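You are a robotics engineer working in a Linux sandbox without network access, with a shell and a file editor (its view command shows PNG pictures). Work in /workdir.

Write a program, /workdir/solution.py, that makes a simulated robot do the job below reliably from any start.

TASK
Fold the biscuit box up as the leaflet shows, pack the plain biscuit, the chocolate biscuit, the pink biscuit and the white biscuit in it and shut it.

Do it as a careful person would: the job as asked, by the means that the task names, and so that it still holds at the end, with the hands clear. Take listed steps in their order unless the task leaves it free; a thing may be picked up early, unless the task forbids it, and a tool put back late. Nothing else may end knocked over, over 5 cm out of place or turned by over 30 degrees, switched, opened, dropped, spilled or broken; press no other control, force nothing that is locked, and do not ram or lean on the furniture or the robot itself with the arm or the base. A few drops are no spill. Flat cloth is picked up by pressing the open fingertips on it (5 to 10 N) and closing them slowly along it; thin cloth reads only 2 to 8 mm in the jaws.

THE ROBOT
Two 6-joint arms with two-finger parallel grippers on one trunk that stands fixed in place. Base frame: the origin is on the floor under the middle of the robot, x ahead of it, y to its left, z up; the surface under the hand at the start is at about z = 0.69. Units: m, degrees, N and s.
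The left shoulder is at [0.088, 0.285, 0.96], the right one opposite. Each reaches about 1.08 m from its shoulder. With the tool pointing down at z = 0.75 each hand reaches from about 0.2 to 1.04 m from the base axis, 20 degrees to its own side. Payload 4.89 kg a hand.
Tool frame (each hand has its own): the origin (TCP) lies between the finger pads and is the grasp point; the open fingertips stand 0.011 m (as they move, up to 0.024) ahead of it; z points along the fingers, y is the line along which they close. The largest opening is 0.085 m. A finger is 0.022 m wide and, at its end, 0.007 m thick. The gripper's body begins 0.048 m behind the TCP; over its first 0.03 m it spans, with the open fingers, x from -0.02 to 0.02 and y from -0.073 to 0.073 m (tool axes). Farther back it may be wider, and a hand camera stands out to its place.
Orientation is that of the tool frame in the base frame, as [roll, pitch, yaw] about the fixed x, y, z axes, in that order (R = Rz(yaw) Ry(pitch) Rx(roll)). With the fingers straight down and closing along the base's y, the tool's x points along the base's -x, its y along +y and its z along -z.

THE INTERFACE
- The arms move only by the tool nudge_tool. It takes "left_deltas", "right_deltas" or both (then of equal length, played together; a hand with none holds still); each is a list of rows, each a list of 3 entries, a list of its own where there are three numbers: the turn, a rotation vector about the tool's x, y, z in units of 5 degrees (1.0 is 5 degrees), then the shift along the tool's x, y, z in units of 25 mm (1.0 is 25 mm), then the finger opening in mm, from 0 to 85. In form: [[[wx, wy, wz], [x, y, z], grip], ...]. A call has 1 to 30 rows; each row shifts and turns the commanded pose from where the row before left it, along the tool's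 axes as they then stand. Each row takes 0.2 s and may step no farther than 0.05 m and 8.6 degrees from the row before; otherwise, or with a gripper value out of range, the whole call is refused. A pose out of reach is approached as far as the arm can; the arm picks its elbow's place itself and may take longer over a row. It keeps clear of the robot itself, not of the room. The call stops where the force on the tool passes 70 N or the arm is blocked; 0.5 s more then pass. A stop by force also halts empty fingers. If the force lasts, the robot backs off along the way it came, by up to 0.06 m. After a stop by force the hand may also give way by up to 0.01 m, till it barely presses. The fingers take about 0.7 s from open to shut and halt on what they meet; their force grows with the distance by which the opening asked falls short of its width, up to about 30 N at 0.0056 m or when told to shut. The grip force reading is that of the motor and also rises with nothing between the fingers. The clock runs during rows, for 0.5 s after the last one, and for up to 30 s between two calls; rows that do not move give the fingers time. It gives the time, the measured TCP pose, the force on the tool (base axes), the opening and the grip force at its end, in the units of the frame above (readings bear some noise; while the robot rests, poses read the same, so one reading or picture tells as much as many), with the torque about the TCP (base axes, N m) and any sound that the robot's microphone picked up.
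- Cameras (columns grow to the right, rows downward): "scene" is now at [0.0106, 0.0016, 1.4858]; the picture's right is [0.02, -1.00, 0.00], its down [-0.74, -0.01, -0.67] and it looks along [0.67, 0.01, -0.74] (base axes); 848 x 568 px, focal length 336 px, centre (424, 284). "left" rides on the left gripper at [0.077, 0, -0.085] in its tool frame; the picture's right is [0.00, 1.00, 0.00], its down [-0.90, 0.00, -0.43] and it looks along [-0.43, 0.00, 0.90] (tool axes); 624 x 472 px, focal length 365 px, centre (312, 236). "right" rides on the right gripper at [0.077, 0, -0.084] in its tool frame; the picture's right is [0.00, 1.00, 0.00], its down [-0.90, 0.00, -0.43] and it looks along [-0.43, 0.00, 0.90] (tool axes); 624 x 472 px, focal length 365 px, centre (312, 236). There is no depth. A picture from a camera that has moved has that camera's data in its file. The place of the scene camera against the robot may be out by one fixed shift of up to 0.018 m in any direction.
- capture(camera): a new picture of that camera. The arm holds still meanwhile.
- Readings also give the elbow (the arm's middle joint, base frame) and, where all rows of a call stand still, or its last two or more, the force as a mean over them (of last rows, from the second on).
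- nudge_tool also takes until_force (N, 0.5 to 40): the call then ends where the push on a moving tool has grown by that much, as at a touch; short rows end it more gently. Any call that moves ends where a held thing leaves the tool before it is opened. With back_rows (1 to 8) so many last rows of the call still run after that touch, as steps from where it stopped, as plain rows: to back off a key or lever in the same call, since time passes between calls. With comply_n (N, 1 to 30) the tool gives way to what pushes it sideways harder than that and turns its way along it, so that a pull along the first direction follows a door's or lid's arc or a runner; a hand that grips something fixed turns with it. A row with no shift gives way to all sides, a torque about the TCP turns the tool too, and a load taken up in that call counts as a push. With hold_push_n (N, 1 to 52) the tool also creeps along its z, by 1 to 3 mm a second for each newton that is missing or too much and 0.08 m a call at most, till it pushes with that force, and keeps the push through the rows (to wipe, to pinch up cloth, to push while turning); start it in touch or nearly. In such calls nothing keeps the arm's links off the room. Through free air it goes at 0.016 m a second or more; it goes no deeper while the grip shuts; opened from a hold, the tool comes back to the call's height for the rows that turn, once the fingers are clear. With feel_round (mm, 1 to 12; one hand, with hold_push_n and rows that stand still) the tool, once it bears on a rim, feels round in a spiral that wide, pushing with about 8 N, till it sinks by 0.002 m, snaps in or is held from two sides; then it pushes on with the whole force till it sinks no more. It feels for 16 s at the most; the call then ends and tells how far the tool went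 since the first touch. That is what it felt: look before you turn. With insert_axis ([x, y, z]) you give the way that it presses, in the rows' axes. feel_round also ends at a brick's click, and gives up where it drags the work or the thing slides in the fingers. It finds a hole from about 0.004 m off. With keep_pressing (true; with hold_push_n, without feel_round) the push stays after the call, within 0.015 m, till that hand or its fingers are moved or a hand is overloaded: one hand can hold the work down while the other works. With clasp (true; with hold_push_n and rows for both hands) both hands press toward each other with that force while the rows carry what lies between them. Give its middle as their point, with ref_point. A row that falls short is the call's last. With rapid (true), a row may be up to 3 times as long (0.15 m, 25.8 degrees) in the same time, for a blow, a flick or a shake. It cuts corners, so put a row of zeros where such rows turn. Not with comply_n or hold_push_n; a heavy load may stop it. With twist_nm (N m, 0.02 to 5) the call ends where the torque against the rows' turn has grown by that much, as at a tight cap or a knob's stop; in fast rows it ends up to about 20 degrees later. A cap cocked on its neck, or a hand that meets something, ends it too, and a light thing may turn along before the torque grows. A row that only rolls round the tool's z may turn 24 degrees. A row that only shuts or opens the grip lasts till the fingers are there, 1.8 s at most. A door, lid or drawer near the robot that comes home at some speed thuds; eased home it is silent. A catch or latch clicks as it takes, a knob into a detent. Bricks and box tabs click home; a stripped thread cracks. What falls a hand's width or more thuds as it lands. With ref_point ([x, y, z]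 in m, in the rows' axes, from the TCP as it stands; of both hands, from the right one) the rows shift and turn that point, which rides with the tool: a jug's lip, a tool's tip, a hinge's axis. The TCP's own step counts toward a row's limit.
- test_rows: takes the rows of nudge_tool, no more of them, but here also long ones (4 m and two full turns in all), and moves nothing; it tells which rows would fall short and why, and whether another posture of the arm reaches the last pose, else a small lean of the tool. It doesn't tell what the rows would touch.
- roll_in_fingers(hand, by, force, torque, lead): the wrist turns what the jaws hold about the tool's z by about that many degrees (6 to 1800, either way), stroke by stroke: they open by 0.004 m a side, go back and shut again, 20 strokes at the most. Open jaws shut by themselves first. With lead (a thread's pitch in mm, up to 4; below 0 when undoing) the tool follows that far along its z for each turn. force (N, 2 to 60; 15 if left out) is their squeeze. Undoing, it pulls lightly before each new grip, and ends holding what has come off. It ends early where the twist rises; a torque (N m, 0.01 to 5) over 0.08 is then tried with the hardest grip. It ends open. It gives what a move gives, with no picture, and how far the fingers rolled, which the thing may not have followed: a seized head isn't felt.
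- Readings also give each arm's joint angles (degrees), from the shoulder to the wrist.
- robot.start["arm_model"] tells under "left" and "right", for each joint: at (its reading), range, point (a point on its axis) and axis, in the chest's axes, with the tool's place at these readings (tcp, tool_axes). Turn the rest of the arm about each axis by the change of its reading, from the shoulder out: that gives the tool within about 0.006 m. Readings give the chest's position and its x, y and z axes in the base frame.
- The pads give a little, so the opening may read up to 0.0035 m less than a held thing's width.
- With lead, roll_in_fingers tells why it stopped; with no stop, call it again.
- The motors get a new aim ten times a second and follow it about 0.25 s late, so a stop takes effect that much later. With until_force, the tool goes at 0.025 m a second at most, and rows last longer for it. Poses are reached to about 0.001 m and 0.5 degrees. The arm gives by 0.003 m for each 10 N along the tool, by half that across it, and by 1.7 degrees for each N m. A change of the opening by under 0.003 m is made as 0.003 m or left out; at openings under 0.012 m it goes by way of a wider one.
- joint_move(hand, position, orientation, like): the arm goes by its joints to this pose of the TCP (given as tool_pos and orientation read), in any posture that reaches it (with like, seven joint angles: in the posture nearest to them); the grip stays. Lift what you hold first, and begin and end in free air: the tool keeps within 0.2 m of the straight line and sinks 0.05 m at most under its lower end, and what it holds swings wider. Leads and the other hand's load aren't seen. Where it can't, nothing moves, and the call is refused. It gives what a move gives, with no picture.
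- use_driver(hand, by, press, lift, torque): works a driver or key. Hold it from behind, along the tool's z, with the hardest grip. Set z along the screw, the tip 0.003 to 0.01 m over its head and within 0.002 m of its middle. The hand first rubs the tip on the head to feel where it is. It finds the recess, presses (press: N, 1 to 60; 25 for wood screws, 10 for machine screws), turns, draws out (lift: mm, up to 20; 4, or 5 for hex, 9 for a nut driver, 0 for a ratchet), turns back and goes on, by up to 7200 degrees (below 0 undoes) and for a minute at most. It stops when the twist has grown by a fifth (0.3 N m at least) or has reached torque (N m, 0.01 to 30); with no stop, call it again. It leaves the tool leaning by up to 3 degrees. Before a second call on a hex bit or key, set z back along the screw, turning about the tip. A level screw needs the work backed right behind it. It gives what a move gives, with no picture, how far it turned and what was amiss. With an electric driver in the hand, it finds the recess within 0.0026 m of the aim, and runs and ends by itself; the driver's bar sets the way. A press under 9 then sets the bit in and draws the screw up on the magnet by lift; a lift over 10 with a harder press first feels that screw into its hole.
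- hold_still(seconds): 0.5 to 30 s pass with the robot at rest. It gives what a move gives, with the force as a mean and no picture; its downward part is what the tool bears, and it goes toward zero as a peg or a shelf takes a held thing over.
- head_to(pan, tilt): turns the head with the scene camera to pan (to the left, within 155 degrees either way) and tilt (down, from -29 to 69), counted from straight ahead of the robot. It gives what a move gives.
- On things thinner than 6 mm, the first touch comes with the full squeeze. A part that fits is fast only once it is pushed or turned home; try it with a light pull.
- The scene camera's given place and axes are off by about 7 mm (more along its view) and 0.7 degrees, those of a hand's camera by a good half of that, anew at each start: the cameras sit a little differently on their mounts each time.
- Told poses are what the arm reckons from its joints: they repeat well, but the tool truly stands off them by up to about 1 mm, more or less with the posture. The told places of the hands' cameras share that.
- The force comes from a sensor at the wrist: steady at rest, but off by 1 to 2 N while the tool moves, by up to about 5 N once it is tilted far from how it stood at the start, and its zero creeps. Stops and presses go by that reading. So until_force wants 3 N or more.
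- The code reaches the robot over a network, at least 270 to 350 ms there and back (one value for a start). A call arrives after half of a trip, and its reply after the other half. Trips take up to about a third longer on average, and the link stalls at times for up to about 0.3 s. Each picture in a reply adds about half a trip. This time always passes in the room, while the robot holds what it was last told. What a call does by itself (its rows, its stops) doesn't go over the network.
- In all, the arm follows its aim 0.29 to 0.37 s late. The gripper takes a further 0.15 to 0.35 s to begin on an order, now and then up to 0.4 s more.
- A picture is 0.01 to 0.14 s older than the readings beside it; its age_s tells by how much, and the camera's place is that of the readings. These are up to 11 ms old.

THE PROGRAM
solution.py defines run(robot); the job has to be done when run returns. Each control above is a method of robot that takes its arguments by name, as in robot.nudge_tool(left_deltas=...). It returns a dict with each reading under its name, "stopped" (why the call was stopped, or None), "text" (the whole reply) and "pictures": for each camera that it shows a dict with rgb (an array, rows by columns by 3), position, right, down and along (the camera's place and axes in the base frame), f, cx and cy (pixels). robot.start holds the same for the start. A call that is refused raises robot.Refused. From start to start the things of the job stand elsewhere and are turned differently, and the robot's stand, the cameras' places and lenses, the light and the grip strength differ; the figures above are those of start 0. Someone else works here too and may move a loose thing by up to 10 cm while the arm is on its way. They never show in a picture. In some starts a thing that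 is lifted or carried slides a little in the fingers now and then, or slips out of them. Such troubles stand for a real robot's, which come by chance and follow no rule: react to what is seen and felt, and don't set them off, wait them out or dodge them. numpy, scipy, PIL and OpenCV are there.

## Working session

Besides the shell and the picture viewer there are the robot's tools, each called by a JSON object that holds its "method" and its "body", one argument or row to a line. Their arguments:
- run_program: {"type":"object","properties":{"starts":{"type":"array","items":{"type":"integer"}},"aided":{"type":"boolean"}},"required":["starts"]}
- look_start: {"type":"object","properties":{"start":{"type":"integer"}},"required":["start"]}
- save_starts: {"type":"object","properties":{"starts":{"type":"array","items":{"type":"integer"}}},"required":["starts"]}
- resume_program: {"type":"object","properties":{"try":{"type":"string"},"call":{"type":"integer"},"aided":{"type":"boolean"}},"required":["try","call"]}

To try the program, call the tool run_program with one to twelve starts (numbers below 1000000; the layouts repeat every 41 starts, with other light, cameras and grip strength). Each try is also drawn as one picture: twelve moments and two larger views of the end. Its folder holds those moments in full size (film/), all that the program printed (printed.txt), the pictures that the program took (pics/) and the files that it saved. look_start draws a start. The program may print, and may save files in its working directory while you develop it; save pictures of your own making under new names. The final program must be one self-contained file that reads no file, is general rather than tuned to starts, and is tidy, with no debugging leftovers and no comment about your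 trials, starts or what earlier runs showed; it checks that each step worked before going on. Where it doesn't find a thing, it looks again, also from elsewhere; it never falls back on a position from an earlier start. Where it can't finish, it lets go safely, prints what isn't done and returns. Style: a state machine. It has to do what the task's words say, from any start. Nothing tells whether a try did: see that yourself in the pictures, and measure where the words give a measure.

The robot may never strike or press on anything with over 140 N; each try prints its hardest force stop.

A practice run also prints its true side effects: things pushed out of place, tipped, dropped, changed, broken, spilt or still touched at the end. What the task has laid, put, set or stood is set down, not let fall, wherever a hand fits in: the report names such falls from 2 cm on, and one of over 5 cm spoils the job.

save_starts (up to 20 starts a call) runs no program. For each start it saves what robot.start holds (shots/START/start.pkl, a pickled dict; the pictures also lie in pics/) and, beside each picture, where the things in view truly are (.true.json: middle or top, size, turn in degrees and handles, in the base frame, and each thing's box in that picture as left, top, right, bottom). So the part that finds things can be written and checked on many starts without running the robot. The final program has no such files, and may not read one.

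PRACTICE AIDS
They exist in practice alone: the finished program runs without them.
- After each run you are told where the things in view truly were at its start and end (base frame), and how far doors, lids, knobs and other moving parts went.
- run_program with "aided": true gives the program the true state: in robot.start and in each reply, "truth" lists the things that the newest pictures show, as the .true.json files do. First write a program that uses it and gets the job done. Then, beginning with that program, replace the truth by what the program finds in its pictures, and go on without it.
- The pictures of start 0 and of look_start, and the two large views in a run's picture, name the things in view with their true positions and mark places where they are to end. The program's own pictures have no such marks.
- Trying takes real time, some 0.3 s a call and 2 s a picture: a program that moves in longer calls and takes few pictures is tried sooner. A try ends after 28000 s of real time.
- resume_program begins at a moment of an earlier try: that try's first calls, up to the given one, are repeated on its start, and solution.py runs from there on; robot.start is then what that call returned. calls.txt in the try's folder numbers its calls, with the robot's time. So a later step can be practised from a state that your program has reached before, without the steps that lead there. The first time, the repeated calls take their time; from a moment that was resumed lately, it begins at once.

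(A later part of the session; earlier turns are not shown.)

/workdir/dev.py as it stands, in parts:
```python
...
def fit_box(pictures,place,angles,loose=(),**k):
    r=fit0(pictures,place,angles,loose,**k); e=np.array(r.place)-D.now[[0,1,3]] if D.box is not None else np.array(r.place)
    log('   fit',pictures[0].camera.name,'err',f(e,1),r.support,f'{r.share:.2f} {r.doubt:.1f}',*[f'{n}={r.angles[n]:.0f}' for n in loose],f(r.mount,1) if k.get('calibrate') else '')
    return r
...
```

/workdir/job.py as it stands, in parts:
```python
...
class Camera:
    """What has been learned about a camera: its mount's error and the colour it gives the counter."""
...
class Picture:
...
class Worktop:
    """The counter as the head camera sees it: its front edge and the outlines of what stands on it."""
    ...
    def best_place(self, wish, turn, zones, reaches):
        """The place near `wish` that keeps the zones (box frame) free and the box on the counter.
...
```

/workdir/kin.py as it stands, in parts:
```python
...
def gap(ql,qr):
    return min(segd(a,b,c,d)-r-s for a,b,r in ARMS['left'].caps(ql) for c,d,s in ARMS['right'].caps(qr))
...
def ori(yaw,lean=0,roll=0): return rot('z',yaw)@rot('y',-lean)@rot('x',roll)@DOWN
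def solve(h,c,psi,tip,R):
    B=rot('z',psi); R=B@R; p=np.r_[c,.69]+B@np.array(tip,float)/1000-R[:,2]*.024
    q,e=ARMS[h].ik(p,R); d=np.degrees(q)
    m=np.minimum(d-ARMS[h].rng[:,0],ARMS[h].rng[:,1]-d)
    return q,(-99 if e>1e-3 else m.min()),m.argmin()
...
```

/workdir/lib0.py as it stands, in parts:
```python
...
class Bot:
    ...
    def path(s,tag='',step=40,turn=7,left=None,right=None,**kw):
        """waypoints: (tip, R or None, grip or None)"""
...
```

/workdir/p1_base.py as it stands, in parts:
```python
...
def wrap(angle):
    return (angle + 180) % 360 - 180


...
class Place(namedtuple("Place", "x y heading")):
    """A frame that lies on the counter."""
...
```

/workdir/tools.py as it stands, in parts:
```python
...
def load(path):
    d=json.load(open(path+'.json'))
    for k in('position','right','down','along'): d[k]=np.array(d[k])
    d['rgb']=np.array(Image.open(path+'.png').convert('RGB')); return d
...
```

```bash
cd /workdir && cat p2_sight.py dev.py go.sh l.sh v.sh
```

```text
# ---------------------------------------------------------------------------- sight

CARD_TINT = 0.16                # how much yellower than the counter the card is
DARK = 55                       # what is darker than this is taken for the robot's own gripper
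MOUNT_DOUBT = {"scene": vec(9, 9, 14, 0.7, 0.7, 0.7), "left": vec(4, 4, 5, 0.4, 0.4, 0.4),
               "right": vec(4, 4, 5, 0.4, 0.4, 0.4)}


class Camera:
    """What has been learned about a camera: its mount's error and the colour it gives the counter."""

    def __init__(self, name):
        self.name, self.mount, self.counter_tint, self.counter_colour = name, np.zeros(6), None, None


def colour_of(rgb):
    """Brightness, red against green and green against blue, all as logarithms."""
    red, green, blue = np.moveaxis(np.log(rgb + 7), -1, 0)
    return np.stack([(red + green + blue) / 3, red - green, green - blue], -1)


class Picture:
    def __init__(self, shot, camera):
        self.camera, self.focus, self.centre = camera, shot["f"], vec(shot["cx"], shot["cy"]) - 0.5
        self.told_origin = np.array(shot["position"]) * 1000 - COUNTER
        self.told_axes = np.column_stack([shot["right"], shot["down"], shot["along"]])
        self.rgb = np.asarray(shot["rgb"], np.float32)[..., :3] + 1
        smooth = cv2.GaussianBlur(self.rgb, (0, 0), 1.0)
        self.light = smooth.mean(2)
        tint = np.log(smooth[..., :2].mean(2) / smooth[..., 2])
        if camera.counter_tint is None:
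            self.learn_counter(smooth, tint)
        self.tint = tint - camera.counter_tint
        self.yellow = self.rgb[..., :2].mean(2) - np.exp(camera.counter_tint) * self.rgb[..., 2]

    def learn_counter(self, rgb, tint):
        """The counter has the commonest tint on the work top that has the card's tint beside it."""
        spots = np.stack(np.meshgrid(np.arange(550, 950, 4), np.arange(-500, 200, 4), [0]), -1).reshape(-1, 3)
        pixels = self.project(spots)
        columns, rows = np.int32(pixels[self.sample(self.light, pixels, 0) > DARK]).T
        counts, bounds = np.histogram(tint[rows, columns], np.arange(-0.4, 0.7, 0.005))
        counts, gap = gaussian_filter1d(counts.astype(float), 3), round(CARD_TINT / 0.005)
        self.camera.counter_tint = bounds[np.argmax(counts[:-gap] ** 2 * counts[gap:])] + 0.0025
        bare = np.abs(tint[rows, columns] - self.camera.counter_tint) < 0.03
        self.camera.counter_colour = np.median(colour_of(rgb[rows, columns][bare]), 0)

    def viewpoint(self, mount=None):
        mount = self.camera.mount if mount is None else mount
        return (self.told_origin + self.told_axes @ mount[:3],
                self.told_axes @ Rotation.from_rotvec(mount[3:], degrees=True).as_matrix())

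    def project(self, points, mount=None):
        origin, axes = self.viewpoint(mount)
        seen = (points - origin) @ axes
        return self.centre + self.focus * seen[..., :2] / np.maximum(seen[..., 2:], 10)

    @staticmethod
    def sample(image, pixels, outside=np.nan):
        return map_coordinates(image, [pixels[..., 1], pixels[..., 0]], order=1, cval=outside)

    def from_above(self, xs, ys, z, frame=WORLD):
        """The picture laid onto a level plane: rows go with xs and columns with ys."""
        grid = np.stack(np.meshgrid(xs, ys, [z], indexing="ij"), -1)[:, :, 0]
        pixels = np.float32(self.project(frame.to_world(grid)))
        return cv2.remap(self.rgb, pixels[..., 0], pixels[..., 1], cv2.INTER_LINEAR)

    def cardness(self):
        """+1 where card shows, -1 where something else does, 0 where the gripper hides it."""
        card = (self.tint > CARD_TINT * 0.6) & (self.tint < CARD_TINT * 2.8)
        return np.where(self.light < DARK, 0, np.where(card, 1, -1)).astype(np.float32)

    def outline_of(self, place, angles, mount=None):
        """The mask of the pixels that the box would cover."""
        mask = np.zeros(self.light.shape, np.uint8)
        for faces in solids(angles).values():
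            lower, upper = (np.int32(np.round(self.project(place.to_world(face), mount) * 16)) for face in faces)
            walls = np.stack([lower, np.roll(lower, 1, 0), np.roll(upper, 1, 0), upper], 1)
            for polygon in (lower, upper, *walls):
                cv2.fillPoly(mask, [polygon], 1, shift=4)
        return mask


Matches = namedtuple("Matches", "points owners pixels normals expected")


def match_outline(picture, place, angles, span, mount=None):
    """Pair points of the box's silhouette with the card's edge, found within `span` pixels of them."""
    def pixels_of(points):
        return picture.project(place.to_world(folded(points, RIM_OWNER, angles)), mount)

    middle = pixels_of(RIM)
    along = pixels_of(RIM + RIM_DIRECTION) - middle
    normals = along[:, ::-1] * (1, -1) / (np.linalg.norm(along, axis=1, keepdims=True) + 1e-9)
    mask = picture.outline_of(place, angles, mount).astype(np.float32)
    normals *= np.sign(picture.sample(mask, middle - 5 * normals, 0)
                       - picture.sample(mask, middle + 5 * normals, 0))[:, None]
    outer_face = np.sign(((pixels_of(RIM + UP) - middle) * normals).sum(1))
    points = RIM + UP * CARD * outer_face[:, None]
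    pixels = pixels_of(points)

    def probe(image, offsets, outside=np.nan):
        return picture.sample(image, pixels[:, None] + normals[:, None] * np.reshape(offsets, (-1, 1)), outside)

    offsets = np.arange(-span - 4, span + 4.1, 0.5)
    usable = (probe(mask, [2, 4, 7]) < 0.5).all(1) & (probe(mask, [-2, -4]) > 0.5).all(1)
    usable &= (probe(picture.light, [-5, -3, 3, 5], 0) > DARK).all(1)
    drop = -gaussian_filter1d(np.nan_to_num(probe(picture.yellow, offsets)), 2.5, order=1)
    best, rows = drop[:, 7:-7].argmax(1) + 7, np.arange(len(points))
    before, peak, after = (drop[rows, best + k] for k in (-1, 0, 1))
    offset = offsets[best] + np.clip(0.25 * (before - after) / (before - 2 * peak + after - 1e-9), -0.5, 0.5)
    pixels = pixels + normals * offset[:, None]
    inner, outer = probe(picture.tint, [-3.5, 3.5]).T
    found = usable & (inner > CARD_TINT * 0.6) & (outer < CARD_TINT * 0.7) & (inner - outer > CARD_TINT * 0.35)
    found &= (probe(picture.light, [-4, 4], 0) > DARK).all(1)
    return Matches(points[found], RIM_OWNER[found], pixels[found], normals[found], usable.sum())


Fit = namedtuple("Fit", "place angles mount support share doubt")


def fit_box(pictures, place, angles, loose=(), calibrate=False, place_doubt=(30, 30, 10), spans=(16, 8, 4, 3)):
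    """Fit the box's place, the angles of the `loose` panels and, if asked, the camera's mount."""
    camera = pictures[0].camera
    start = np.r_[place, [angles[name] for name in loose], np.zeros(6 * calibrate)]
    doubt = np.r_[place_doubt, np.full(len(loose), 4.0), MOUNT_DOUBT[camera.name][:6 * calibrate]]

    def unpack(x):
        return Place(*x[:3]), {**angles, **dict(zip(loose, x[3:]))}, x[-6:] if calibrate else camera.mount

    def errors(x):
        place, angles, mount = unpack(x)
        return np.concatenate(
            [((picture.project(place.to_world(folded(m.points, m.owners, angles)), mount) - m.pixels)
              * m.normals).sum(1) for picture, m in zip(pictures, matches)])

    def costs(x):
        misses = errors(x)
        return np.r_[0.5 * misses / np.sqrt(1 + (misses / tolerance) ** 2), (x - start) / doubt]

    x = start.copy()
    for span in spans:
        matches = [match_outline(picture, *unpack(x)[:2], span, unpack(x)[2]) for picture in pictures]
        tolerance = span / 2.5
        solution = least_squares(costs, x, x_scale=doubt, max_nfev=10)
        x = solution.x
    support = int((np.abs(errors(x)) < 1.5).sum())
    spread = np.sqrt(np.diag(np.linalg.inv(solution.jac.T @ solution.jac)))
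    return Fit(*unpack(x), support, support / max(1, sum(m.expected for m in matches)),
               max(spread[0], spread[1], spread[2] * 2))


def trusted(fit):
    return fit.support >= 35 and fit.share >= 0.55 and fit.doubt < 2.0


def search_box(picture, angles, around, reach, turn):
    """The place within `reach` and `turn` of a given one where the box best covers the card in view."""
    inside = folded(FACE, FACE_OWNER, angles)
    footprint = np.ones((140, 100), np.uint8)
    corner = vec(-280, -250)
    for faces in solids(angles).values():
        cv2.fillPoly(footprint, [np.int32(np.round((faces[0][:, :2] - corner)[:, ::-1] / 5))], 0)
    distance = cv2.distanceTransform(footprint, cv2.DIST_L2, 3) * 5
    ring = np.argwhere((distance > 10) & (distance < 26))[::6] * 5 + corner
    probes = np.r_[inside[::2], np.c_[ring, np.zeros(len(ring))]]
    weights = np.r_[np.full(len(inside[::2]), 1 / len(inside[::2])), np.full(len(ring), -1 / len(ring))]
    cardness = np.pad(picture.cardness(), 1)
    limit = np.array(cardness.shape[::-1]) - 1

    def best_near(centre, reach, turn, step, turn_step):
        offsets = sweep(-reach, reach, step)
        spots = np.stack(np.meshgrid(centre.x + offsets, centre.y + offsets, [0]), -1).reshape(-1, 3)
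        results = []
        for heading in centre.heading + sweep(-turn, turn, turn_step):
            pixels = picture.project(spots[:, None] + probes @ turned(UP, heading).T)
            columns, rows = np.moveaxis(np.clip(np.int32(pixels + 1.5), 0, limit), -1, 0)
            scores = cardness[rows, columns] @ weights
            results.append((scores.max(), Place(*spots[scores.argmax(), :2], heading)))
        return max(results)[1]

    return best_near(best_near(around, reach, turn, 16, 6), 16, 6, 4, 1.5)


def left_unfolded(picture, place, angles, name):
    """Whether card shows where this panel would stick out, had it not been folded."""
    outside = cv2.dilate(picture.outline_of(place, angles), np.ones((11, 11), np.uint8)) == 0
    cardness = picture.cardness()
    for share in (0, 0.2, 0.4, 0.6):
        extra = (picture.outline_of(place, {**angles, name: angles[name] * share}) > 0) & outside & (cardness != 0)
        if extra.sum() > 250 and cardness[extra].mean() > 0.6:
            return True
    return False


BISCUIT_RADIUS = 26.0
# The colour of each biscuit against the counter's, how far it may be off, and the height that it shows at.
Looks = namedtuple("Looks", "colour spread height")
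BISCUITS = {"plain": Looks((-0.15, 0.24, 0.51), (0.45, 0.10, 0.13), 20),
            "chocolate": Looks((-1.04, 0.23, 0.12), (0.40, 0.11, 0.12), 24),
            "pink": Looks((0.0, 0.46, -0.14), (0.45, 0.16, 0.11), 29),
            "white": Looks((0.35, 0.01, 0.02), (0.20, 0.05, 0.05), 29)}


def find_biscuit(picture, kind, around, reach):
    """The middle of the biscuit of this kind within `reach` of a point, or None if it doesn't show."""
    looks, cell = BISCUITS[kind], 1.5
    xs, ys = (np.arange(-reach - 45, reach + 45, cell) + middle for middle in around[:2])
    plan = cv2.GaussianBlur(picture.from_above(xs, ys, looks.height), (0, 0), 1.0)
    misfit = (colour_of(plan) - picture.camera.counter_colour - looks.colour) / looks.spread
    alike = np.float32(np.exp(-0.25 * (misfit ** 2).sum(2) ** 2 / 4))
    radius = np.hypot(*np.mgrid[-27:28, -27:28]) * cell
    disc, ring = radius < BISCUIT_RADIUS - 1, (radius > BISCUIT_RADIUS + 1) & (radius < BISCUIT_RADIUS + 14)
    score = cv2.filter2D(alike, -1, np.float32(disc / disc.sum() - ring / ring.sum()))[30:-30, 30:-30]
    if score.max() < 0.5:
        return None
    row, column = np.array(np.unravel_index(score.argmax(), score.shape)) + 30
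    weights = alike[row - 27:row + 28, column - 27:column + 28] * (radius < BISCUIT_RADIUS + 5)
    offset = (np.mgrid[-27:28, -27:28] * weights).sum((1, 2)) / weights.sum() * cell
    return vec(xs[row] + offset[0], ys[column] + offset[1], 0)


class Worktop:
    """The counter as the head camera sees it: its front edge and the outlines of what stands on it."""
    CELL = 4.0
    XS, YS = np.arange(300, 1200, CELL), np.arange(-900, 500, CELL)

    def __init__(self, picture, blank):
        plan = cv2.GaussianBlur(np.log(picture.from_above(self.XS, self.YS, 0) + 20), (0, 0), 1.0)
        along_x, along_y = (np.abs(np.gradient(plan, axis=axis)).max(2) for axis in (0, 1))
        own = np.zeros(along_x.shape, np.uint8)
        for faces in solids(FLAT).values():
            cv2.fillPoly(own, [self.cells(blank.to_world(faces[0]))[:, ::-1].copy()], 1)
        free = cv2.dilate(own, np.ones((7, 7), np.uint8)) == 0
        self.edge = self.find_front_edge(along_x * free, blank)
        grid = np.stack(np.meshgrid(self.XS, self.YS, [0], indexing="ij"), -1)[:, :, 0]
        lines = (np.hypot(along_x, along_y) > 0.035) & free & (self.depth(grid) > 16)
        _, labels, stats, _ = cv2.connectedComponentsWithStats(np.uint8(lines))
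        things = lines & (stats[labels, cv2.CC_STAT_AREA] > 25)
        self.room = cv2.distanceTransform(np.uint8(~things), cv2.DIST_L2, 5) * self.CELL

    def cells(self, points):
        cells = np.int32(np.round((points[..., :2] - (self.XS[0], self.YS[0])) / self.CELL))
        return np.clip(cells, 0, (len(self.XS) - 1, len(self.YS) - 1))

    def find_front_edge(self, steps, blank):
        """A frame on the farthest long straight line that runs across in front of the blank."""
        across = np.arange(-420, 420, self.CELL)
        depths = np.arange(-320, -60, 2.0)
        grid = np.stack(np.meshgrid(depths, across, [0], indexing="ij"), -1)[:, :, 0]
        strengths = {}
        for heading in sweep(-12, 12, 0.5):
            rows, columns = np.moveaxis(self.cells(Place(blank.x, blank.y, heading).to_world(grid)), -1, 0)
            strengths[heading] = np.minimum(steps[rows, columns], 0.04).mean(1)
        heading = max(strengths, key=lambda h: np.sum(np.diff(strengths[h]) ** 2))
        strength = strengths[heading]
        strong = np.flatnonzero(strength > (strength.max() + np.median(strength)) / 2)
        origin = Place(blank.x, blank.y, heading).to_world((depths[strong[-1]] - 4, 0, 0))
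        return Place(*origin[:2], heading)

    def depth(self, points):
        """How far behind the front edge these points lie."""
        return self.edge.from_world(points)[..., 0]

    def best_place(self, wish, turn, zones, reaches):
        """The place near `wish` that keeps the zones (box frame) free and the box on the counter.

        `reaches` lists (side, point of the box frame, least and greatest distance from that arm's base).
        """
        zone = np.array([(u, v, 0) for u0, u1, v0, v1 in zones
                         for u in sweep(u0, u1, 12) for v in sweep(v0, v1, 12)])
        base = np.array([(u, v, 0) for u in (-HALF_LENGTH, HALF_LENGTH) for v in (-HALF_WIDTH, HALF_WIDTH)])
        spots = np.stack(np.meshgrid(wish.x + sweep(-80, 160, 8), wish.y + sweep(-240, 120, 8), [0]), -1)
        spots = spots.reshape(-1, 1, 3)
        options = []
        for heading in wish.heading + sweep(-turn, turn, 5):
            spin = turned(UP, heading).T
            room = self.room[tuple(np.moveaxis(self.cells(spots + zone @ spin), -1, 0))]
            cost = np.hypot(spots[:, 0, 0] - wish.x, spots[:, 0, 1] - wish.y) + 3 * abs(heading - wish.heading)
            cost += 30 * np.maximum(0, 9 - room).sum(1) + 3 * np.maximum(0, 25 - room.min(1))
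            margin = self.depth(spots + base @ spin).min(1)
            cost += 30 * np.maximum(0, 18 - margin) + 2 * np.maximum(0, 40 - margin)
            for side, point, least, most in reaches:
                distance = np.linalg.norm(spots[:, 0] + vec(*point, 0) @ spin - (60, side * 420, 0), axis=1)
                cost += 12 * (np.maximum(0, distance - most) + np.maximum(0, least - distance))
            options.append((cost.min(), Place(*spots[cost.argmin(), 0, :2], heading)))
        return min(options)[1]
"""dev wrapper: logs every call against the truth, pickles the job at each state"""
import sys, os, pickle, inspect, importlib, traceback, time
sys.path.insert(0,'/workdir')
import numpy as np
import job as J
SHORT={'right side':'RS','left side':'LS','right front ear':'RF','left front ear':'LF','right back ear':'RB','left back ear':'LB','front wall':'FW','wall top':'WT','inner wall':'IW','back wall':'BW','lid':'LID','lid flap':'FL','right lid wing':'RW','left lid wing':'LW'}
f=lambda v,k=0:'('+','.join(f'{x:.{k}f}' for x in v)+')'
class D: poses=[]; state=''; n=0; truth={}; ang={}; out=None; box=None; job=None; bis={}; t=0
def log(*a): print(*a,file=D.out,flush=True)
def where():
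    fr=[x for x in inspect.stack(0) if x.filename.endswith('job.py') and isinstance(x.frame.f_locals.get('self'),J.Job) and x.function not in('run','step','picture')]
    return '<'.join(f'{x.function}:{x.lineno}' for x in fr[:1])
def truth(r):
    ch=[]
    for t in r.get('truth',[]):
        n=t['name']; D.truth[n]=t
        if 'now' in t and n[12:] in SHORT:
            k=SHORT[n[12:]]
            if abs(t['now']-D.ang.get(k,0))>=2: ch.append(f"{k}={t['now']:.0f}"); D.ang[k]=t['now']
        if n=='biscuit box':
            b=np.r_[np.array(t['centre'])*1000-[0,0,690],(t['yaw']+90+180)%360-180,t['tilt']]
            if D.box is None or np.abs(b-D.box).max()>=2: ch.append('box'+f(b)); D.box=b
            D.now=b
        if n.endswith(' biscuit'):
            b=np.r_[np.array(t['centre'])*1000-[0,0,690],t['tilt']]
            if n in D.bis and np.abs(b-D.bis[n]).max()>=2: ch.append(n[:3]+f(np.r_[D.job.rig.frame.from_world(b[:3]),b[3]]))
            if n not in D.bis or np.abs(b-D.bis[n]).max()>=2: D.bis[n]=b
    return ' '.join(ch)
call0=J.Rig.call
def call(self,control,**a):
    D.n+=1; r=call0(self,control,**a); ch=truth(r); D.t=r.get('t',D.t)
    hs=[h for h in self.hands.values() if h.name+'_deltas' in a]
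    snd=[l for l in r['text'].split('\n') if 'heard' in l or 'out of reach' in l]
    s=' '.join(f"{h.name[0].upper()}{f(h.true_tip,1)} F{f(h.force,1)} w{h.width:.1f}"+(f" g{self.readings[h.name+'_finger_force']:.0f}" if 45<h.width<57 else '') for h in hs)
    if not hs or True: D.poses.append((D.state,where(),tuple(self.frame),[h.measured() for h in self.hands.values()]))
    log(f'#{D.n}',where(),s or a.get('camera',control),ch,*snd,(r.get('stopped') or '')[:90])
    return r
J.Rig.call=call
fit0=J.fit_box
def fit_box(pictures,place,angles,loose=(),**k):
    r=fit0(pictures,place,angles,loose,**k); e=np.array(r.place)-D.now[[0,1,3]] if D.box is not None else np.array(r.place)
    log('   fit',pictures[0].camera.name,'err',f(e,1),r.support,f'{r.share:.2f} {r.doubt:.1f}',*[f'{n}={r.angles[n]:.0f}' for n in loose],f(r.mount,1) if k.get('calibrate') else '')
    return r
J.fit_box=fit_box
fb0=J.find_biscuit
def find_biscuit(picture,kind,around,reach):
    r=fb0(picture,kind,around,reach); t=D.bis.get(kind+' biscuit')
    if r is not None: log('   see',kind,f(r[:2]-t[:2],1) if t is not None else f(r[:2]))
    return r
J.find_biscuit=find_biscuit
step0=J.Job.step
def step(self,state):
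    robot=self.rig.robot; self.rig.robot=None; rd=self.rig.readings; self.rig.readings={k:v for k,v in rd.items() if k!='pictures'}
    pickle.dump((self,{k:getattr(D,k) for k in('n','truth','ang','box','bis','poses')}),open(f'{state.name}.pkl','wb')); self.rig.robot=robot
    log(f'== {state.name} after call {D.n} t={D.t:.0f}',' '.join(f'{k}={v:.0f}' for k,v in D.ang.items()))
    D.state=state.name
    if state.name==D.stop: raise SystemExit
    try: step0(self,state)
    except J.Setback as e:
        log('!! SETBACK',e)
        if D.strict: D.job.picture('scene'); raise SystemExit
        raise
J.Job.step=step
def main(robot,resume=None,stop=None,strict=True,hook=None):
    D.out=open('log.txt','w'); D.stop=stop; D.strict=strict
    try:
        if resume:
            job,d=pickle.load(open(f'/workdir/runs/{resume[0]}/{resume[1]}.pkl','rb')); job.rig.robot=robot
            for k,v in d.items(): setattr(D,k,v)
            D.now=D.box; D.job=job; job.rig.__dict__.setdefault('clicks',0)
            if hook: hook(job)
            job.run(J.State[resume[1]])
        else:
            D.job=job=J.Job(robot); truth(robot.start)
            if hook: hook(job)
            job.run()
    except SystemExit: pass
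    except Exception: log(traceback.format_exc())
    pickle.dump(D.poses,open('poses.pkl','wb'))
    log('== END',D.n,f't={D.t:.0f}',' '.join(f'{k}={v:.0f}' for k,v in D.ang.items()))
#!/bin/bash
# go.sh "<args of dev.main>"
cd /workdir; ./mk.sh; cat > solution.py <<EOF
import sys; sys.path.insert(0,'/workdir')
import dev
def run(robot): dev.main(robot,$1)
EOF
#!/bin/bash
# l.sh [pattern to start from] [regex of functions to drop] [run]
cd /workdir; R=${3:-$(ls -td runs/* | head -1)}; echo $R; sed -n "/${1:-.}/,\$p" $R/log.txt | sed 's/stopped in row \([0-9]*\) ([a-z]* hand): /S\1 /;s/the force on the tool.*/touch/;s/ w0.0 / /;s/\(left\|right\) \(front \|back \)\?\(side\|ear\)=[0-9]* //g' | grep -Ev "^#[0-9]+ (park|locate|locate_held|hold_down|calibrate${2:+|$2}):[0-9]+ ([LR]\([^)]*\) F\([^)]*\)( w[0-9.]+)?|left|right) *$" | cut -c1-150; cat $R/printed.txt
#!/bin/bash
# v.sh [scale] [cols] [first] : log of the last run and a montage of its pictures
cd /workdir; R=$(ls -td runs/* | head -1); cat $R/log.txt | cut -c1-260
python3 -c "
from tools import *
r='$R'; fs=sorted(glob.glob(r+'/pics/*.png'))[${3:-3}:]
def op(f):
    im=Image.open(f).convert('RGB')
    return im.crop((250,140,650,443)).resize((624,472),Image.LANCZOS) if 'scene' in f else im.rotate(180)
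if fs: mont([op(f) for f in fs],'w/a.png',${1:-0.7},${2:-3},[os.path.basename(f)[:-4] for f in fs])"
```

```bash
cd /workdir && ./l.sh . 'pinch' | cut -c1-260 | tail -40; ls runs | tail -5
```

```text
runs/042_start5
== WINGS after call 217 t=0 RS=89 RF=90 RB=88 LS=90 LB=83 LF=90 BW=-0 IW=92 WT=87 FW=90 LID=2 FL=3
   fit right err (0.5,0.3,-0.5) 234 0.96 0.3 back wall=1 lid=2 
#225 hold_down:820 L(144.2,0.1,8.0) F(-5.3,-10.3,39.8) box(629,-84,4,-90,2) 
#226 hold_down:820 L(144.3,0.0,8.1) F(1.3,0.9,39.4) box(629,-84,2,-90,1) 
   fit right err (0.7,-0.3,-0.5) 188 0.95 0.3 back wall=0 lid=0 
#230 crease:903 R(233.8,143.1,29.9) F(0.4,-0.4,-1.7)  
#231 crease:903 R(232.3,144.3,30.1) F(-0.2,-0.0,-1.6)  
#232 crease:904 R(232.9,144.5,5.0) F(-0.2,-0.4,-2.2)  
#233 crease:905 R(232.0,144.1,0.5) F(0.3,0.5,-1.5)  S5 touch
#234 lift_edge:874 R(232.1,144.6,0.4) F(1.1,0.0,-0.6)  
#235 lift_edge:876 R(232.1,136.9,0.4) F(0.0,8.1,-0.5)  
#236 lift_edge:878 R(233.1,134.8,1.1) F(3.5,13.8,-1.0)  
#237 lift_edge:878 R(233.9,133.3,1.7) F(4.2,15.5,-0.6)  
#238 lift_edge:878 R(234.2,132.6,1.4) F(4.2,16.7,-0.7)  
#239 lift_edge:878 R(234.5,132.2,1.4) F(3.9,17.1,-1.1)  
#240 lift_edge:874 R(232.1,144.5,0.3) F(-0.4,-0.9,0.2)  
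#241 lift_edge:876 R(232.6,134.9,0.6) F(0.4,2.2,1.1)  
#242 lift_edge:878 R(232.5,132.3,0.5) F(-0.5,10.7,-0.9)  
#243 lift_edge:878 R(233.6,131.2,1.1) F(2.7,17.8,-1.6) box(630,-84,2,-92,0) 
#244 lift_edge:878 R(233.6,130.4,1.7) F(4.4,18.9,-0.3)  
#245 lift_edge:878 R(234.2,129.4,1.3) F(4.4,20.2,-0.2)  
#246 lift_edge:874 R(232.0,144.7,0.3) F(1.0,-0.1,0.6)  
#247 lift_edge:876 R(232.0,134.4,0.6) F(-0.6,1.2,1.2)  
#248 lift_edge:878 R(232.2,129.7,0.4) F(-0.0,3.4,2.4)  
#249 lift_edge:878 R(232.6,129.3,0.7) F(0.8,16.5,-1.6)  
#250 lift_edge:878 R(233.4,128.1,1.4) F(3.0,19.8,-1.4)  
#251 lift_edge:878 R(234.3,127.0,1.5) F(4.4,22.1,-0.9)  
!! SETBACK the panel's edge slips off the fingertips
#252  scene  
== END 252 t=674 RS=89 RF=90 RB=88 LS=90 LB=83 LF=90 BW=-0 IW=92 WT=87 FW=90 LID=2 FL=3
038_start5
039_start5
040_start5
041_start5
042_start5
```

```bash
cd /workdir && cat kin.py tools.py; ls runs/042_start5 runs/042_start5/film | head -40
```

```text
import numpy as np, pickle
from scipy.spatial.transform import Rotation as Rot
M=pickle.load(open('/workdir/shots/3/start.pkl','rb'))['arm_model']
IDX=[0,1,3,4,5,6]
def rod(a,t):
    K=np.array([[0,-a[2],a[1]],[a[2],0,-a[0]],[-a[1],a[0],0]]); return np.eye(3)+np.sin(t)*K+(1-np.cos(t))*K@K
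class Arm:
    def __init__(s,h):
        m=M[h]; s.q0=np.radians(m['at'])[IDX]; s.P=np.array(m['point'])[IDX]+[0,0,.96]; s.A=np.array(m['axis'])[IDX]; s.A/=np.linalg.norm(s.A,axis=1)[:,None]
        s.rng=np.array(m['range'])[IDX]; s.tcp=np.array(m['tcp'])+[0,0,.96]; s.R=Rot.from_matrix(np.array(m['tool_axes']).T).as_matrix()
    def fk(s,q):
        R=np.eye(3); t=np.zeros(3); P=[];A=[]
        for p,a,d in zip(s.P,s.A,q-s.q0):
            p1=R@p+t; a1=R@a; P.append(p1);A.append(a1); Q=rod(a1,d); R=Q@R; t=Q@(t-p1)+p1
        return R@s.tcp+t,R@s.R,np.array(P),np.array(A)
    def ik(s,p,R,q=None):
        q=(s.q0 if q is None else q).copy(); p0,R0,_,_=s.fk(q)
        rv=Rot.from_matrix(R@R0.T).as_rotvec()
        for k in list(np.linspace(0,1,8)[1:])+[1]*12:
            x,Q,P,A=s.fk(q); e=np.r_[p0+(p-p0)*k-x,Rot.from_matrix(Rot.from_rotvec(rv*k).as_matrix()@R0@Q.T).as_rotvec()*.3]
            if k==1 and np.linalg.norm(e)<2e-4: break
            J=np.vstack([np.cross(A,x-P).T,A.T*.3]); q+=np.clip(np.linalg.solve(J.T@J+1e-4*np.eye(6),J.T@e),-.5,.5)
            q[2]=max(q[2],0.02)
        return q,np.linalg.norm(e)
    def caps(s,q):
        x,R,P,A=s.fk(q); inw=(P[4]-P[3]); inw/=np.linalg.norm(inw); z=R[:,2]
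        w2=P[4]+A[4]*((P[5]-P[4])@A[4])
        return [(P[1],P[2]+inw*.13,.06),(P[2],P[3],.045),(P[3],P[4]+inw*.05,.045),(P[4],w2+(w2-P[4])*.5,.045),(w2-z*.05,x-z*.09,.042),(x-z*.09,x-z*.05,.04),(x-z*.09+R[:,0]*.07,x-z*.1+R[:,0]*.07,.025),(x-z*.05,x+z*.015,.012)]
def segd(a,b,c,d):
    t=np.linspace(0,1,12)[:,None]; X=a+(b-a)*t; Y=c+(d-c)*t
    return np.linalg.norm(X[:,None]-Y[None],axis=2).min()
ARMS={h:Arm(h) for h in('left','right')}
def gap(ql,qr):
    return min(segd(a,b,c,d)-r-s for a,b,r in ARMS['left'].caps(ql) for c,d,s in ARMS['right'].caps(qr))
DOWN=np.diag([-1.,1.,-1.])
def rot(ax,d): return Rot.from_euler(ax,d,degrees=True).as_matrix()
def ori(yaw,lean=0,roll=0): return rot('z',yaw)@rot('y',-lean)@rot('x',roll)@DOWN
def solve(h,c,psi,tip,R):
    B=rot('z',psi); R=B@R; p=np.r_[c,.69]+B@np.array(tip,float)/1000-R[:,2]*.024
    q,e=ARMS[h].ik(p,R); d=np.degrees(q)
    m=np.minimum(d-ARMS[h].rng[:,0],ARMS[h].rng[:,1]-d)
    return q,(-99 if e>1e-3 else m.min()),m.argmin()
def table(poses,cs,psi):
    print(' '*14,*[f'{c[0]:.2f},{c[1]:.2f}   ' for c in cs])
    for name,L,Rr in poses:
        out=[]
        for c in cs:
            ql,ml,jl=solve('left',c,psi,*L); qr,mr,jr=solve('right',c,psi,*Rr)
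            out.append(f'{ml:3.0f}/{mr:3.0f} g{gap(ql,qr)*1000:4.0f} ')
        print(f'{name:14s}',*out)
if __name__=='__main__':
    print('refusal gap',gap(np.radians([45.6,50.6,84.6,145.9,100.3,-46.1]),np.radians([0.6,70.2,27.1,97.2,89.8,1.6])))
    hl=((0,10,3),ori(-90,20)); hr=((0,-10,3),ori(90,20)); hs=((10,86.5,16),ori(0,-25))
    P1=[('sideR',hl,((0,-58,35),ori(90))),('sideL',((0,58,35),ori(-90)),hr),('sideL0',((0,157,0),ori(-90)),hr),('earRF',hl,((-55,-75,30),ori(0))),('earRB',hl,((55,-75,30),ori(0))),('earLF',((-55,75,30),ori(0)),hr),('earLB',((113,140,30),ori(0)),hr),
     ('a0',hs,((-215,0,10),ori(90))),('a1',hs,((-35,0,40),ori(90))),('b0',hs,((-120,0,95),ori(90,0,-50))),('b1',hs,((-55,0,50),ori(90,0,-50)))]
    cs=[(.58,-.12),(.58,-.2),(.58,-.3),(.66,-.12),(.66,-.3),(.72,-.12),(.72,-.33),(.77,-.33)]
    table(P1,cs,0)
    hd=((145,0,3),ori(0,30))
    P2=[('raise',((-73,0,22),ori(90)),((58,0,220),ori(90))),('under',((-73,0,22),ori(90)),((335,0,70),ori(90))),('wingL0',hd,((235,160,0),ori(-90))),('wingL',hd,((235,60,17),ori(-90))),('wingR',hd,((235,-60,17),ori(90))),('wingR0',hd,((235,-160,0),ori(90))),('flap',hd,((275,0,30),ori(0))),
     ('horn40',((-74,45,54),ori(0,40)),((-15,-40,103),ori(40))),('horn0',((-74,45,54),ori(0,0)),((-24,-40,80),ori(40)))]
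    cs=[(.62,-.05),(.62,-.15),(.62,-.25),(.68,-.1),(.68,-.25),(.75,-.05),(.75,-.15),(.75,-.25)]
    table(P2,cs,-90)
import numpy as np, json, cv2, glob, os
from PIL import Image, ImageDraw
def load(path):
    d=json.load(open(path+'.json'))
    for k in('position','right','down','along'): d[k]=np.array(d[k])
    d['rgb']=np.array(Image.open(path+'.png').convert('RGB')); return d
def proj(c,P):
    d=np.asarray(P)-c['position']; z=d@c['along']
    return np.stack([c['cx']+c['f']*(d@c['right'])/z,c['cy']+c['f']*(d@c['down'])/z],-1)
def ortho(c,o,yaw,ur,vr,z,res):
    u=np.arange(ur[1],ur[0],-res); v=np.arange(vr[1],vr[0],-res)
    U,V=np.meshgrid(u,v,indexing='ij'); a=np.radians(yaw)
    P=np.stack([o[0]+U*np.cos(a)-V*np.sin(a),o[1]+U*np.sin(a)+V*np.cos(a),np.full_like(U,z)],-1)
    q=(proj(c,P)-0.5).astype(np.float32)
    return cv2.remap(c['rgb'],q[...,0],q[...,1],cv2.INTER_CUBIC)
def mont(ims,out,sc=1.0,cols=3,labels=None):
    ims=[Image.fromarray(i) if isinstance(i,np.ndarray) else i for i in ims]
    w,h=int(max(i.width for i in ims)*sc),int(max(i.height for i in ims)*sc)
    cols=min(cols,len(ims))
    M=Image.new('RGB',(cols*w,((len(ims)+cols-1)//cols)*h))
    for i,im in enumerate(ims):
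        im=im.resize((int(im.width*sc),int(im.height*sc)),Image.LANCZOS)
        if labels: ImageDraw.Draw(im).text((3,3),labels[i],fill=(255,0,0))
        M.paste(im,((i%cols)*w,(i//cols)*h))
    M.save(out)
def lastrun(): return sorted(glob.glob('/workdir/runs/*'),key=os.path.getmtime)[-1]
runs/042_start5:
WINGS.pkl
calls.txt
film
film.png
log.txt
pics
poses.pkl
printed.txt
solution.py

runs/042_start5/film:
00_470s.png
01_497s.png
02_497s.png
03_525s.png
04_554s.png
05_587s.png
06_587s.png
07_621s.png
08_654s.png
09_674s.png
10_674s.png
11_674s.png
```

View /workdir/runs/042_start5/film/09_674s.png

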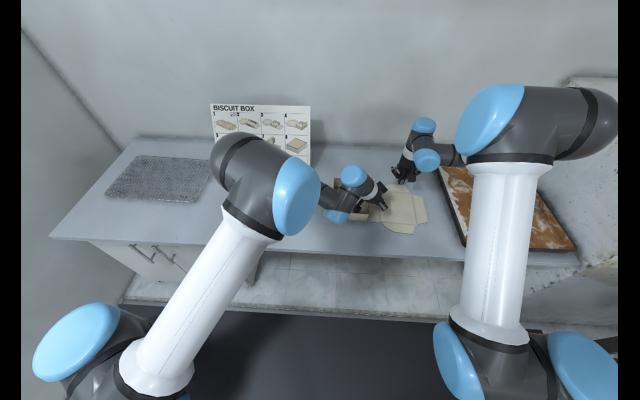

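```bash
cd /workdir && cat > w/k1.py <<'EOF'
import sys; sys.path.insert(0,'/workdir')
from kin import *
import job as J
def body_clear(tip,R):
    # clearance of hand to box body (walls top z=53, u<=78) using capsules
    tip=np.array(tip,float); z=R[:,2]; x=tip-z*24
    pts=[]
    for a,b,r in [(x-z*200,x-z*90,42),(x-z*90,x-z*50,38),(x-z*90+R[:,0]*70,x-z*100+R[:,0]*70,25)]:
        for t in np.linspace(0,1,8):
            p=a+(b-a)*t; d=np.maximum(0,np.abs(p-[0,0,0])-[78,90,54]); pts.append(min(np.linalg.norm(d),p[2])-r)
    return min(pts)
cs=[(.63,-.085),(.63,-.18),(.7,-.1),(.7,-.2)]
for hu,hv,hy,hl in [(145,0,30,35),(165,0,30,35),(175,0,0,35),(175,0,0,42),(190,0,0,42),(190,0,0,48),(175,-40,30,40),(175,40,-30,40),(190,-40,40,45),(190,40,-40,45),(190,-40,70,40),(190,40,-70,40)]:
  for wu in (232,215,200):
    hd=((hu,hv,8),ori(hy,hl)); out=[]
    for c in cs:
        ql,ml,_=solve('left',c,-90,*hd); g=[]
        for side in (1,-1):
            if hv*side>0: g.append(np.nan); continue
            g.append(min(gap(ql,solve('right',c,-90,(wu,side*v,z),ori(90))[0]) for v,z in ((144,0),(60,17),(82,40)))*1000)
        out.append(f'{ml:3.0f} {g[0]:4.0f}/{g[1]:4.0f}')
    print((hu,hv,hy,hl),wu,f'body {body_clear(*hd):3.0f}',' | '.join(out))
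EOF
python3 w/k1.py
```

```text
(145, 0, 30, 35) 232 body -18  51   53/  52 |  44   37/  52 |  45   53/  52 |  35   38/  52
(145, 0, 30, 35) 215 body -18  51   39/  36 |  44   23/  36 |  45   39/  36 |  35   23/  36
(145, 0, 30, 35) 200 body -18  51   27/  22 |  44   11/  22 |  45   26/  22 |  35   11/  22
(165, 0, 30, 35) 232 body -18  50   33/  33 |  42   18/  33 |  44   33/  33 |  32   18/  33
(165, 0, 30, 35) 215 body -18  50   19/  18 |  42    4/  18 |  44   19/  18 |  32    4/  18
(165, 0, 30, 35) 200 body -18  50    7/   5 |  42   -8/   5 |  44    6/   5 |  32   -9/   5
(175, 0, 0, 35) 232 body -18  48   38/  38 |  39   27/  38 |  40   38/  38 |  14   28/  38
(175, 0, 0, 35) 215 body -18  48   25/  24 |  39   13/  24 |  40   24/  24 |  14   13/  24
(175, 0, 0, 35) 200 body -18  48   13/  13 |  39    0/  13 |  40   13/  13 |  14   -0/  13
(175, 0, 0, 42) 232 body -25  47   45/  45 |  38   45/  45 |  40   45/  45 |  23   46/  45
(175, 0, 0, 42) 215 body -25  47   31/  31 |  38   31/  31 |  40   31/  31 |  23   31/  31
(175, 0, 0, 42) 200 body -25  47   20/  20 |  38   20/  20 |  40   20/  20 |  23   20/  20
(190, 0, 0, 42) 232 body -25  45   33/  33 |  36   33/  33 |  38   33/  33 |  14   33/  33
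(190, 0, 0, 42) 215 body -25  45   20/  20 |  36   20/  20 |  38   20/  20 |  14   20/  20
(190, 0, 0, 42) 200 body -25  45    9/   9 |  36    9/   9 |  38    9/   9 |  14    9/   9
(190, 0, 0, 48) 232 body -25  44   39/  39 |  35   39/  39 |  37   39/  39 |  19   39/  39
(190, 0, 0, 48) 215 body -25  44   25/  25 |  35   25/  25 |  37   25/  25 |  19   25/  25
(190, 0, 0, 48) 200 body -25  44   15/  15 |  35   15/  15 |  37   15/  15 |  19   15/  15
(175, -40, 30, 40) 232 body -12  50   54/ nan |  43   45/ nan |  45   54/ nan |  36   45/ nan
(175, -40, 30, 40) 215 body -12  50   41/ nan |  43   33/ nan |  45   40/ nan |  36   33/ nan
(175, -40, 30, 40) 200 body -12  50   30/ nan |  43   22/ nan |  45   29/ nan |  36   22/ nan
(175, 40, -30, 40) 232 body -12  37  nan/  80 | -99  nan/ 105 | -99  nan/ 104 | -99  nan/  62
(175, 40, -30, 40) 215 body -12  37  nan/  70 | -99  nan/  93 | -99  nan/  91 | -99  nan/  45
(175, 40, -30, 40) 200 body -12  37  nan/  63 | -99  nan/  82 | -99  nan/  80 | -99  nan/  31
(190, -40, 40, 45) 232 body  11  47   61/ nan |  40   61/ nan |  43   61/ nan |  33   61/ nan
(190, -40, 40, 45) 215 body  11  47   50/ nan |  40   50/ nan |  43   50/ nan |  33   50/ nan
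(190, -40, 40, 45) 200 body  11  47   42/ nan |  40   42/ nan |  43   42/ nan |  33   42/ nan
(190, 40, -40, 45) 232 body  11  14  nan/  80 | -99  nan/  63 | -99  nan/  34 | -99  nan/  96
(190, 40, -40, 45) 215 body  11  14  nan/  72 | -99  nan/  49 | -99  nan/  20 | -99  nan/  80
(190, 40, -40, 45) 200 body  11  14  nan/  66 | -99  nan/  37 | -99  nan/   9 | -99  nan/  67
(190, -40, 70, 40) 232 body  25  47   51/ nan |  38   51/ nan |  41   51/ nan |  28   51/ nan
(190, -40, 70, 40) 215 body  25  47   43/ nan |  38   43/ nan |  41   43/ nan |  28   43/ nan
(190, -40, 70, 40) 200 body  25  47   38/ nan |  38   38/ nan |  41   38/ nan |  28   38/ nan
(190, 40, -70, 40) 232 body  25 -99  nan/  66 | -99  nan/  38 | -99  nan/ 190 | -99  nan/ 165
(190, 40, -70, 40) 215 body  25 -99  nan/  51 | -99  nan/  25 | -99  nan/ 175 | -99  nan/ 151
(190, 40, -70, 40) 200 body  25 -99  nan/  38 | -99  nan/  15 | -99  nan/ 161 | -99  nan/ 139
```

```bash
cd /workdir && ls w/*.py w/*.pkl 2>/dev/null | head -40; cat > w/stations.py <<'EOF'
import sys; sys.path.insert(0,'/workdir')
import pickle, json, glob, numpy as np, job as J
out={}
for s in range(40):
    st=pickle.load(open(f'shots/{s}/start.pkl','rb'))
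    tr=json.load(open(glob.glob(f'shots/{s}/**/*scene.true.json',recursive=True)[0]))
    tr=tr if isinstance(tr,list) else tr.get('things',tr)
    b=[t for t in tr if t['name']=='biscuit box'][0]
    pl=J.Place(b['centre'][0]*1000,b['centre'][1]*1000,J.wrap(b['yaw']+90))
    cam=J.Camera('scene'); pic=J.Picture(st['pictures']['scene'],cam)
    fit=J.fit_box([pic],pl,J.FLAT,calibrate=True,place_doubt=(.5,.5,.2),spans=(10,6,4,3)); cam.mount=fit.mount
    w=J.Worktop(pic,pl); a,c=w.best_place(*J.BODY_STATION),w.best_place(*J.LID_STATION)
    bis={t['name']:np.array(t['centre'][:2])*1000 for t in tr if t['name'].endswith(' biscuit')}
    out[s]=(tuple(pl),tuple(a),tuple(c),bis)
    print(s,*['(%.0f,%.0f,%.0f)'%tuple(p) for p in (pl,a,c)],'edge %.0f'%w.edge.x)
pickle.dump(out,open('w/stations.pkl','wb'))
EOF
python3 w/stations.py
```

```text
w/k1.py
w/k2.py
w/lay.py
w/t1.py
w/t2.py
w/t3.py
w/t4.py
w/trace.py
w/trace2.py
w/x1.py
0 (722,-101,-26) (640,-160,0) (630,-100,-90) edge 500
1 (677,-35,-19) (624,-152,0) (638,-68,-90) edge 505
2 (620,-111,-6) (560,-152,-10) (606,-92,-90) edge 404
3 (664,-130,0) (624,-176,0) (630,-100,-90) edge 452
4 (692,-141,-3) (624,-192,0) (630,-132,-90) edge 498
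5 (647,-64,-21) (640,-160,0) (630,-84,-90) edge 405
6 (714,-153,-17) (664,-200,0) (678,-132,-90) edge 548
7 (663,-211,-29) (624,-264,-5) (630,-212,-90) edge 501
8 (667,-166,-15) (624,-184,-5) (630,-124,-90) edge 497
9 (696,-72,-12) (592,-144,10) (622,-60,-90) edge 452
10 (690,-194,-2) (624,-248,0) (630,-180,-90) edge 452
11 (731,-271,-5) (640,-296,0) (638,-244,-90) edge 505
12 (684,-76,3) (560,-112,10) (582,-68,-90) edge 452
13 (712,-175,-12) (672,-224,0) (678,-164,-90) edge 554
14 (610,-225,-16) (592,-296,10) (598,-220,-90) edge 452
15 (719,-159,-17) (640,-200,0) (630,-132,-90) edge 501
16 (741,-202,-16) (608,-240,0) (622,-180,-95) edge 501
17 (664,-90,-18) (640,-176,0) (630,-100,-90) edge 500
18 (698,-65,-15) (640,-160,0) (638,-60,-90) edge 506
19 (642,-214,-8) (576,-224,-10) (606,-196,-90) edge 452
20 (567,-124,-18) (640,-200,0) (630,-132,-90) edge 405
21 (691,-80,-28) (616,-136,0) (630,-60,-90) edge 501
22 (687,-216,4) (560,-240,-10) (630,-188,-90) edge 453
23 (661,-223,0) (584,-248,0) (614,-196,-90) edge 453
24 (672,-91,-18) (600,-160,0) (630,-100,-90) edge 498
25 (687,-145,-28) (640,-184,-10) (630,-132,-90) edge 453
26 (685,-219,-17) (624,-272,-5) (630,-204,-90) edge 501
27 (652,-171,-21) (640,-216,0) (630,-140,-90) edge 452
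28 (610,-210,-11) (624,-240,0) (606,-164,-90) edge 452
29 (569,-159,-9) (608,-208,0) (630,-140,-90) edge 401
30 (738,-222,-13) (640,-280,0) (638,-204,-90) edge 506
31 (714,-142,-15) (640,-184,0) (670,-100,-105) edge 548
32 (755,-250,-11) (648,-296,0) (678,-228,-90) edge 549
33 (743,-51,-34) (640,-152,5) (638,-68,-90) edge 505
34 (675,-176,0) (624,-216,5) (630,-156,-90) edge 505
35 (620,-228,-2) (600,-280,-10) (630,-212,-90) edge 404
36 (721,-159,-17) (656,-240,10) (686,-140,-100) edge 549
37 (623,-52,-9) (560,-104,5) (598,-60,-90) edge 405
38 (647,-149,-3) (624,-208,0) (630,-132,-90) edge 449
39 (613,-236,-11) (616,-272,-5) (630,-220,-90) edge 453
```

```bash
cd /workdir && cat > w/k1.py <<'EOF'
import sys; sys.path.insert(0,'/workdir')
from kin import *
import itertools
def cam_clear(tip,R):
    tip=np.array(tip,float); z=R[:,2]; x=tip-z*24; out=[]
    walls=[((-78,-90,0),(-68,90,54)),((-78,83,0),(78,90,54)),((-78,-90,0),(78,-83,54)),((70,28,0),(77,90,51)),((70,-90,0),(77,-28,51))]
    for a,b,r in [(x-z*200,x-z*90,40),(x-z*90,x-z*50,34),(x-z*90+R[:,0]*30,x-z*90+R[:,0]*77,20)]:
        for t in np.linspace(0,1,8):
            p=a+(b-a)*t
            out.append(min([p[2]-3]+[np.linalg.norm(p-np.clip(p,lo,hi)) for lo,hi in walls])-r)
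    return min(out)
S=[(.582,-.068,-90),(.638,-.244,-90),(.678,-.228,-90),(.598,-.22,-90),(.67,-.1,-105),(.686,-.14,-100)]
print('current',cam_clear((145,0,8),ori(30,35)))
for side in (1,-1):
  W={}
  for wu,roll in itertools.product((205,220),(0,-10)):
    W[wu,roll]=[[solve('right',s[:2],s[2],(wu,side*v,z),ori(90,0,roll))[0] for v,z in ((144,0),(60,17),(82,40))] for s in S]
  res=[]
  for hu,hv,hy,hl in itertools.product((160,180,200),(-40,) if side>0 else (0,30),(30,50,70) if side>0 else (-15,0,15,30),(30,38,45)):
    hd=((hu,hv,8),ori(hy,hl)); cc=cam_clear(*hd)
    if cc<0: continue
    Q=[solve('left',s[:2],s[2],*hd) for s in S]; m=min(q[1] for q in Q)
    if m<5: continue
    for k,w in W.items():
        g=min(gap(q[0],qr) for q,ws in zip(Q,w) for qr in ws)*1000
        if g>30: res.append((k[0]-hu,-g,(hu,hv,hy,hl),k,round(cc),round(m)))
  print('side',side)
  for r in sorted(res)[:22]: print(r[0],f'g{-r[1]:.0f}',*r[2:])
EOF
time python3 w/k1.py
```

```text
current -0.9573467660036776
side 1
5 g44 (200, -40, 70, 45) (205, 0) 11 18
5 g42 (200, -40, 50, 45) (205, 0) 11 28
5 g40 (200, -40, 70, 45) (205, -10) 11 18
5 g32 (200, -40, 50, 45) (205, -10) 11 28
20 g48 (200, -40, 50, 45) (220, 0) 11 28
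20 g48 (200, -40, 70, 45) (220, 0) 11 18
20 g41 (200, -40, 70, 45) (220, -10) 11 18
20 g36 (200, -40, 50, 45) (220, -10) 11 28
20 g31 (200, -40, 70, 38) (220, 0) 27 11
25 g51 (180, -40, 50, 45) (205, 0) 11 31
25 g49 (180, -40, 70, 45) (205, 0) 11 27
25 g42 (180, -40, 70, 45) (205, -10) 11 27
25 g38 (180, -40, 50, 45) (205, -10) 11 31
25 g32 (180, -40, 70, 38) (205, 0) 27 25
40 g59 (180, -40, 50, 45) (220, 0) 11 31
40 g56 (180, -40, 70, 45) (220, 0) 11 27
40 g47 (180, -40, 70, 45) (220, -10) 11 27
40 g43 (180, -40, 50, 45) (220, -10) 11 31
40 g36 (180, -40, 70, 38) (220, 0) 27 25
40 g34 (180, -40, 50, 38) (220, 0) 27 32
45 g62 (160, -40, 50, 45) (205, 0) 7 34
45 g58 (160, -40, 70, 45) (205, 0) 11 30
side -1
25 g32 (180, 30, 15, 45) (205, 0) 8 18
40 g42 (180, 30, 15, 45) (220, 0) 8 18
40 g37 (180, 30, 15, 38) (220, 0) 8 5
40 g34 (180, 0, 0, 45) (220, 0) 9 19
40 g33 (180, 30, 15, 45) (220, -10) 8 18
45 g41 (160, 30, 15, 38) (205, 0) 8 21
45 g38 (160, 0, 0, 45) (205, 0) 6 27
45 g32 (160, 30, 15, 38) (205, -10) 8 21
45 g31 (160, 0, 0, 38) (205, 0) 14 23
60 g52 (160, 30, 15, 38) (220, 0) 8 21
60 g51 (160, 0, 0, 45) (220, 0) 6 27
60 g44 (160, 0, 0, 38) (220, 0) 14 23
60 g42 (160, 30, 15, 38) (220, -10) 8 21
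60 g40 (160, 0, 0, 45) (220, -10) 6 27
60 g38 (160, 30, 30, 30) (220, 0) 4 12
60 g37 (160, 0, 15, 38) (220, 0) 3 31
60 g36 (160, 0, 0, 30) (220, 0) 22 8
60 g33 (160, 0, 0, 38) (220, -10) 14 23
real	0m8.879s
user	0m8.850s
sys	0m0.096s
```

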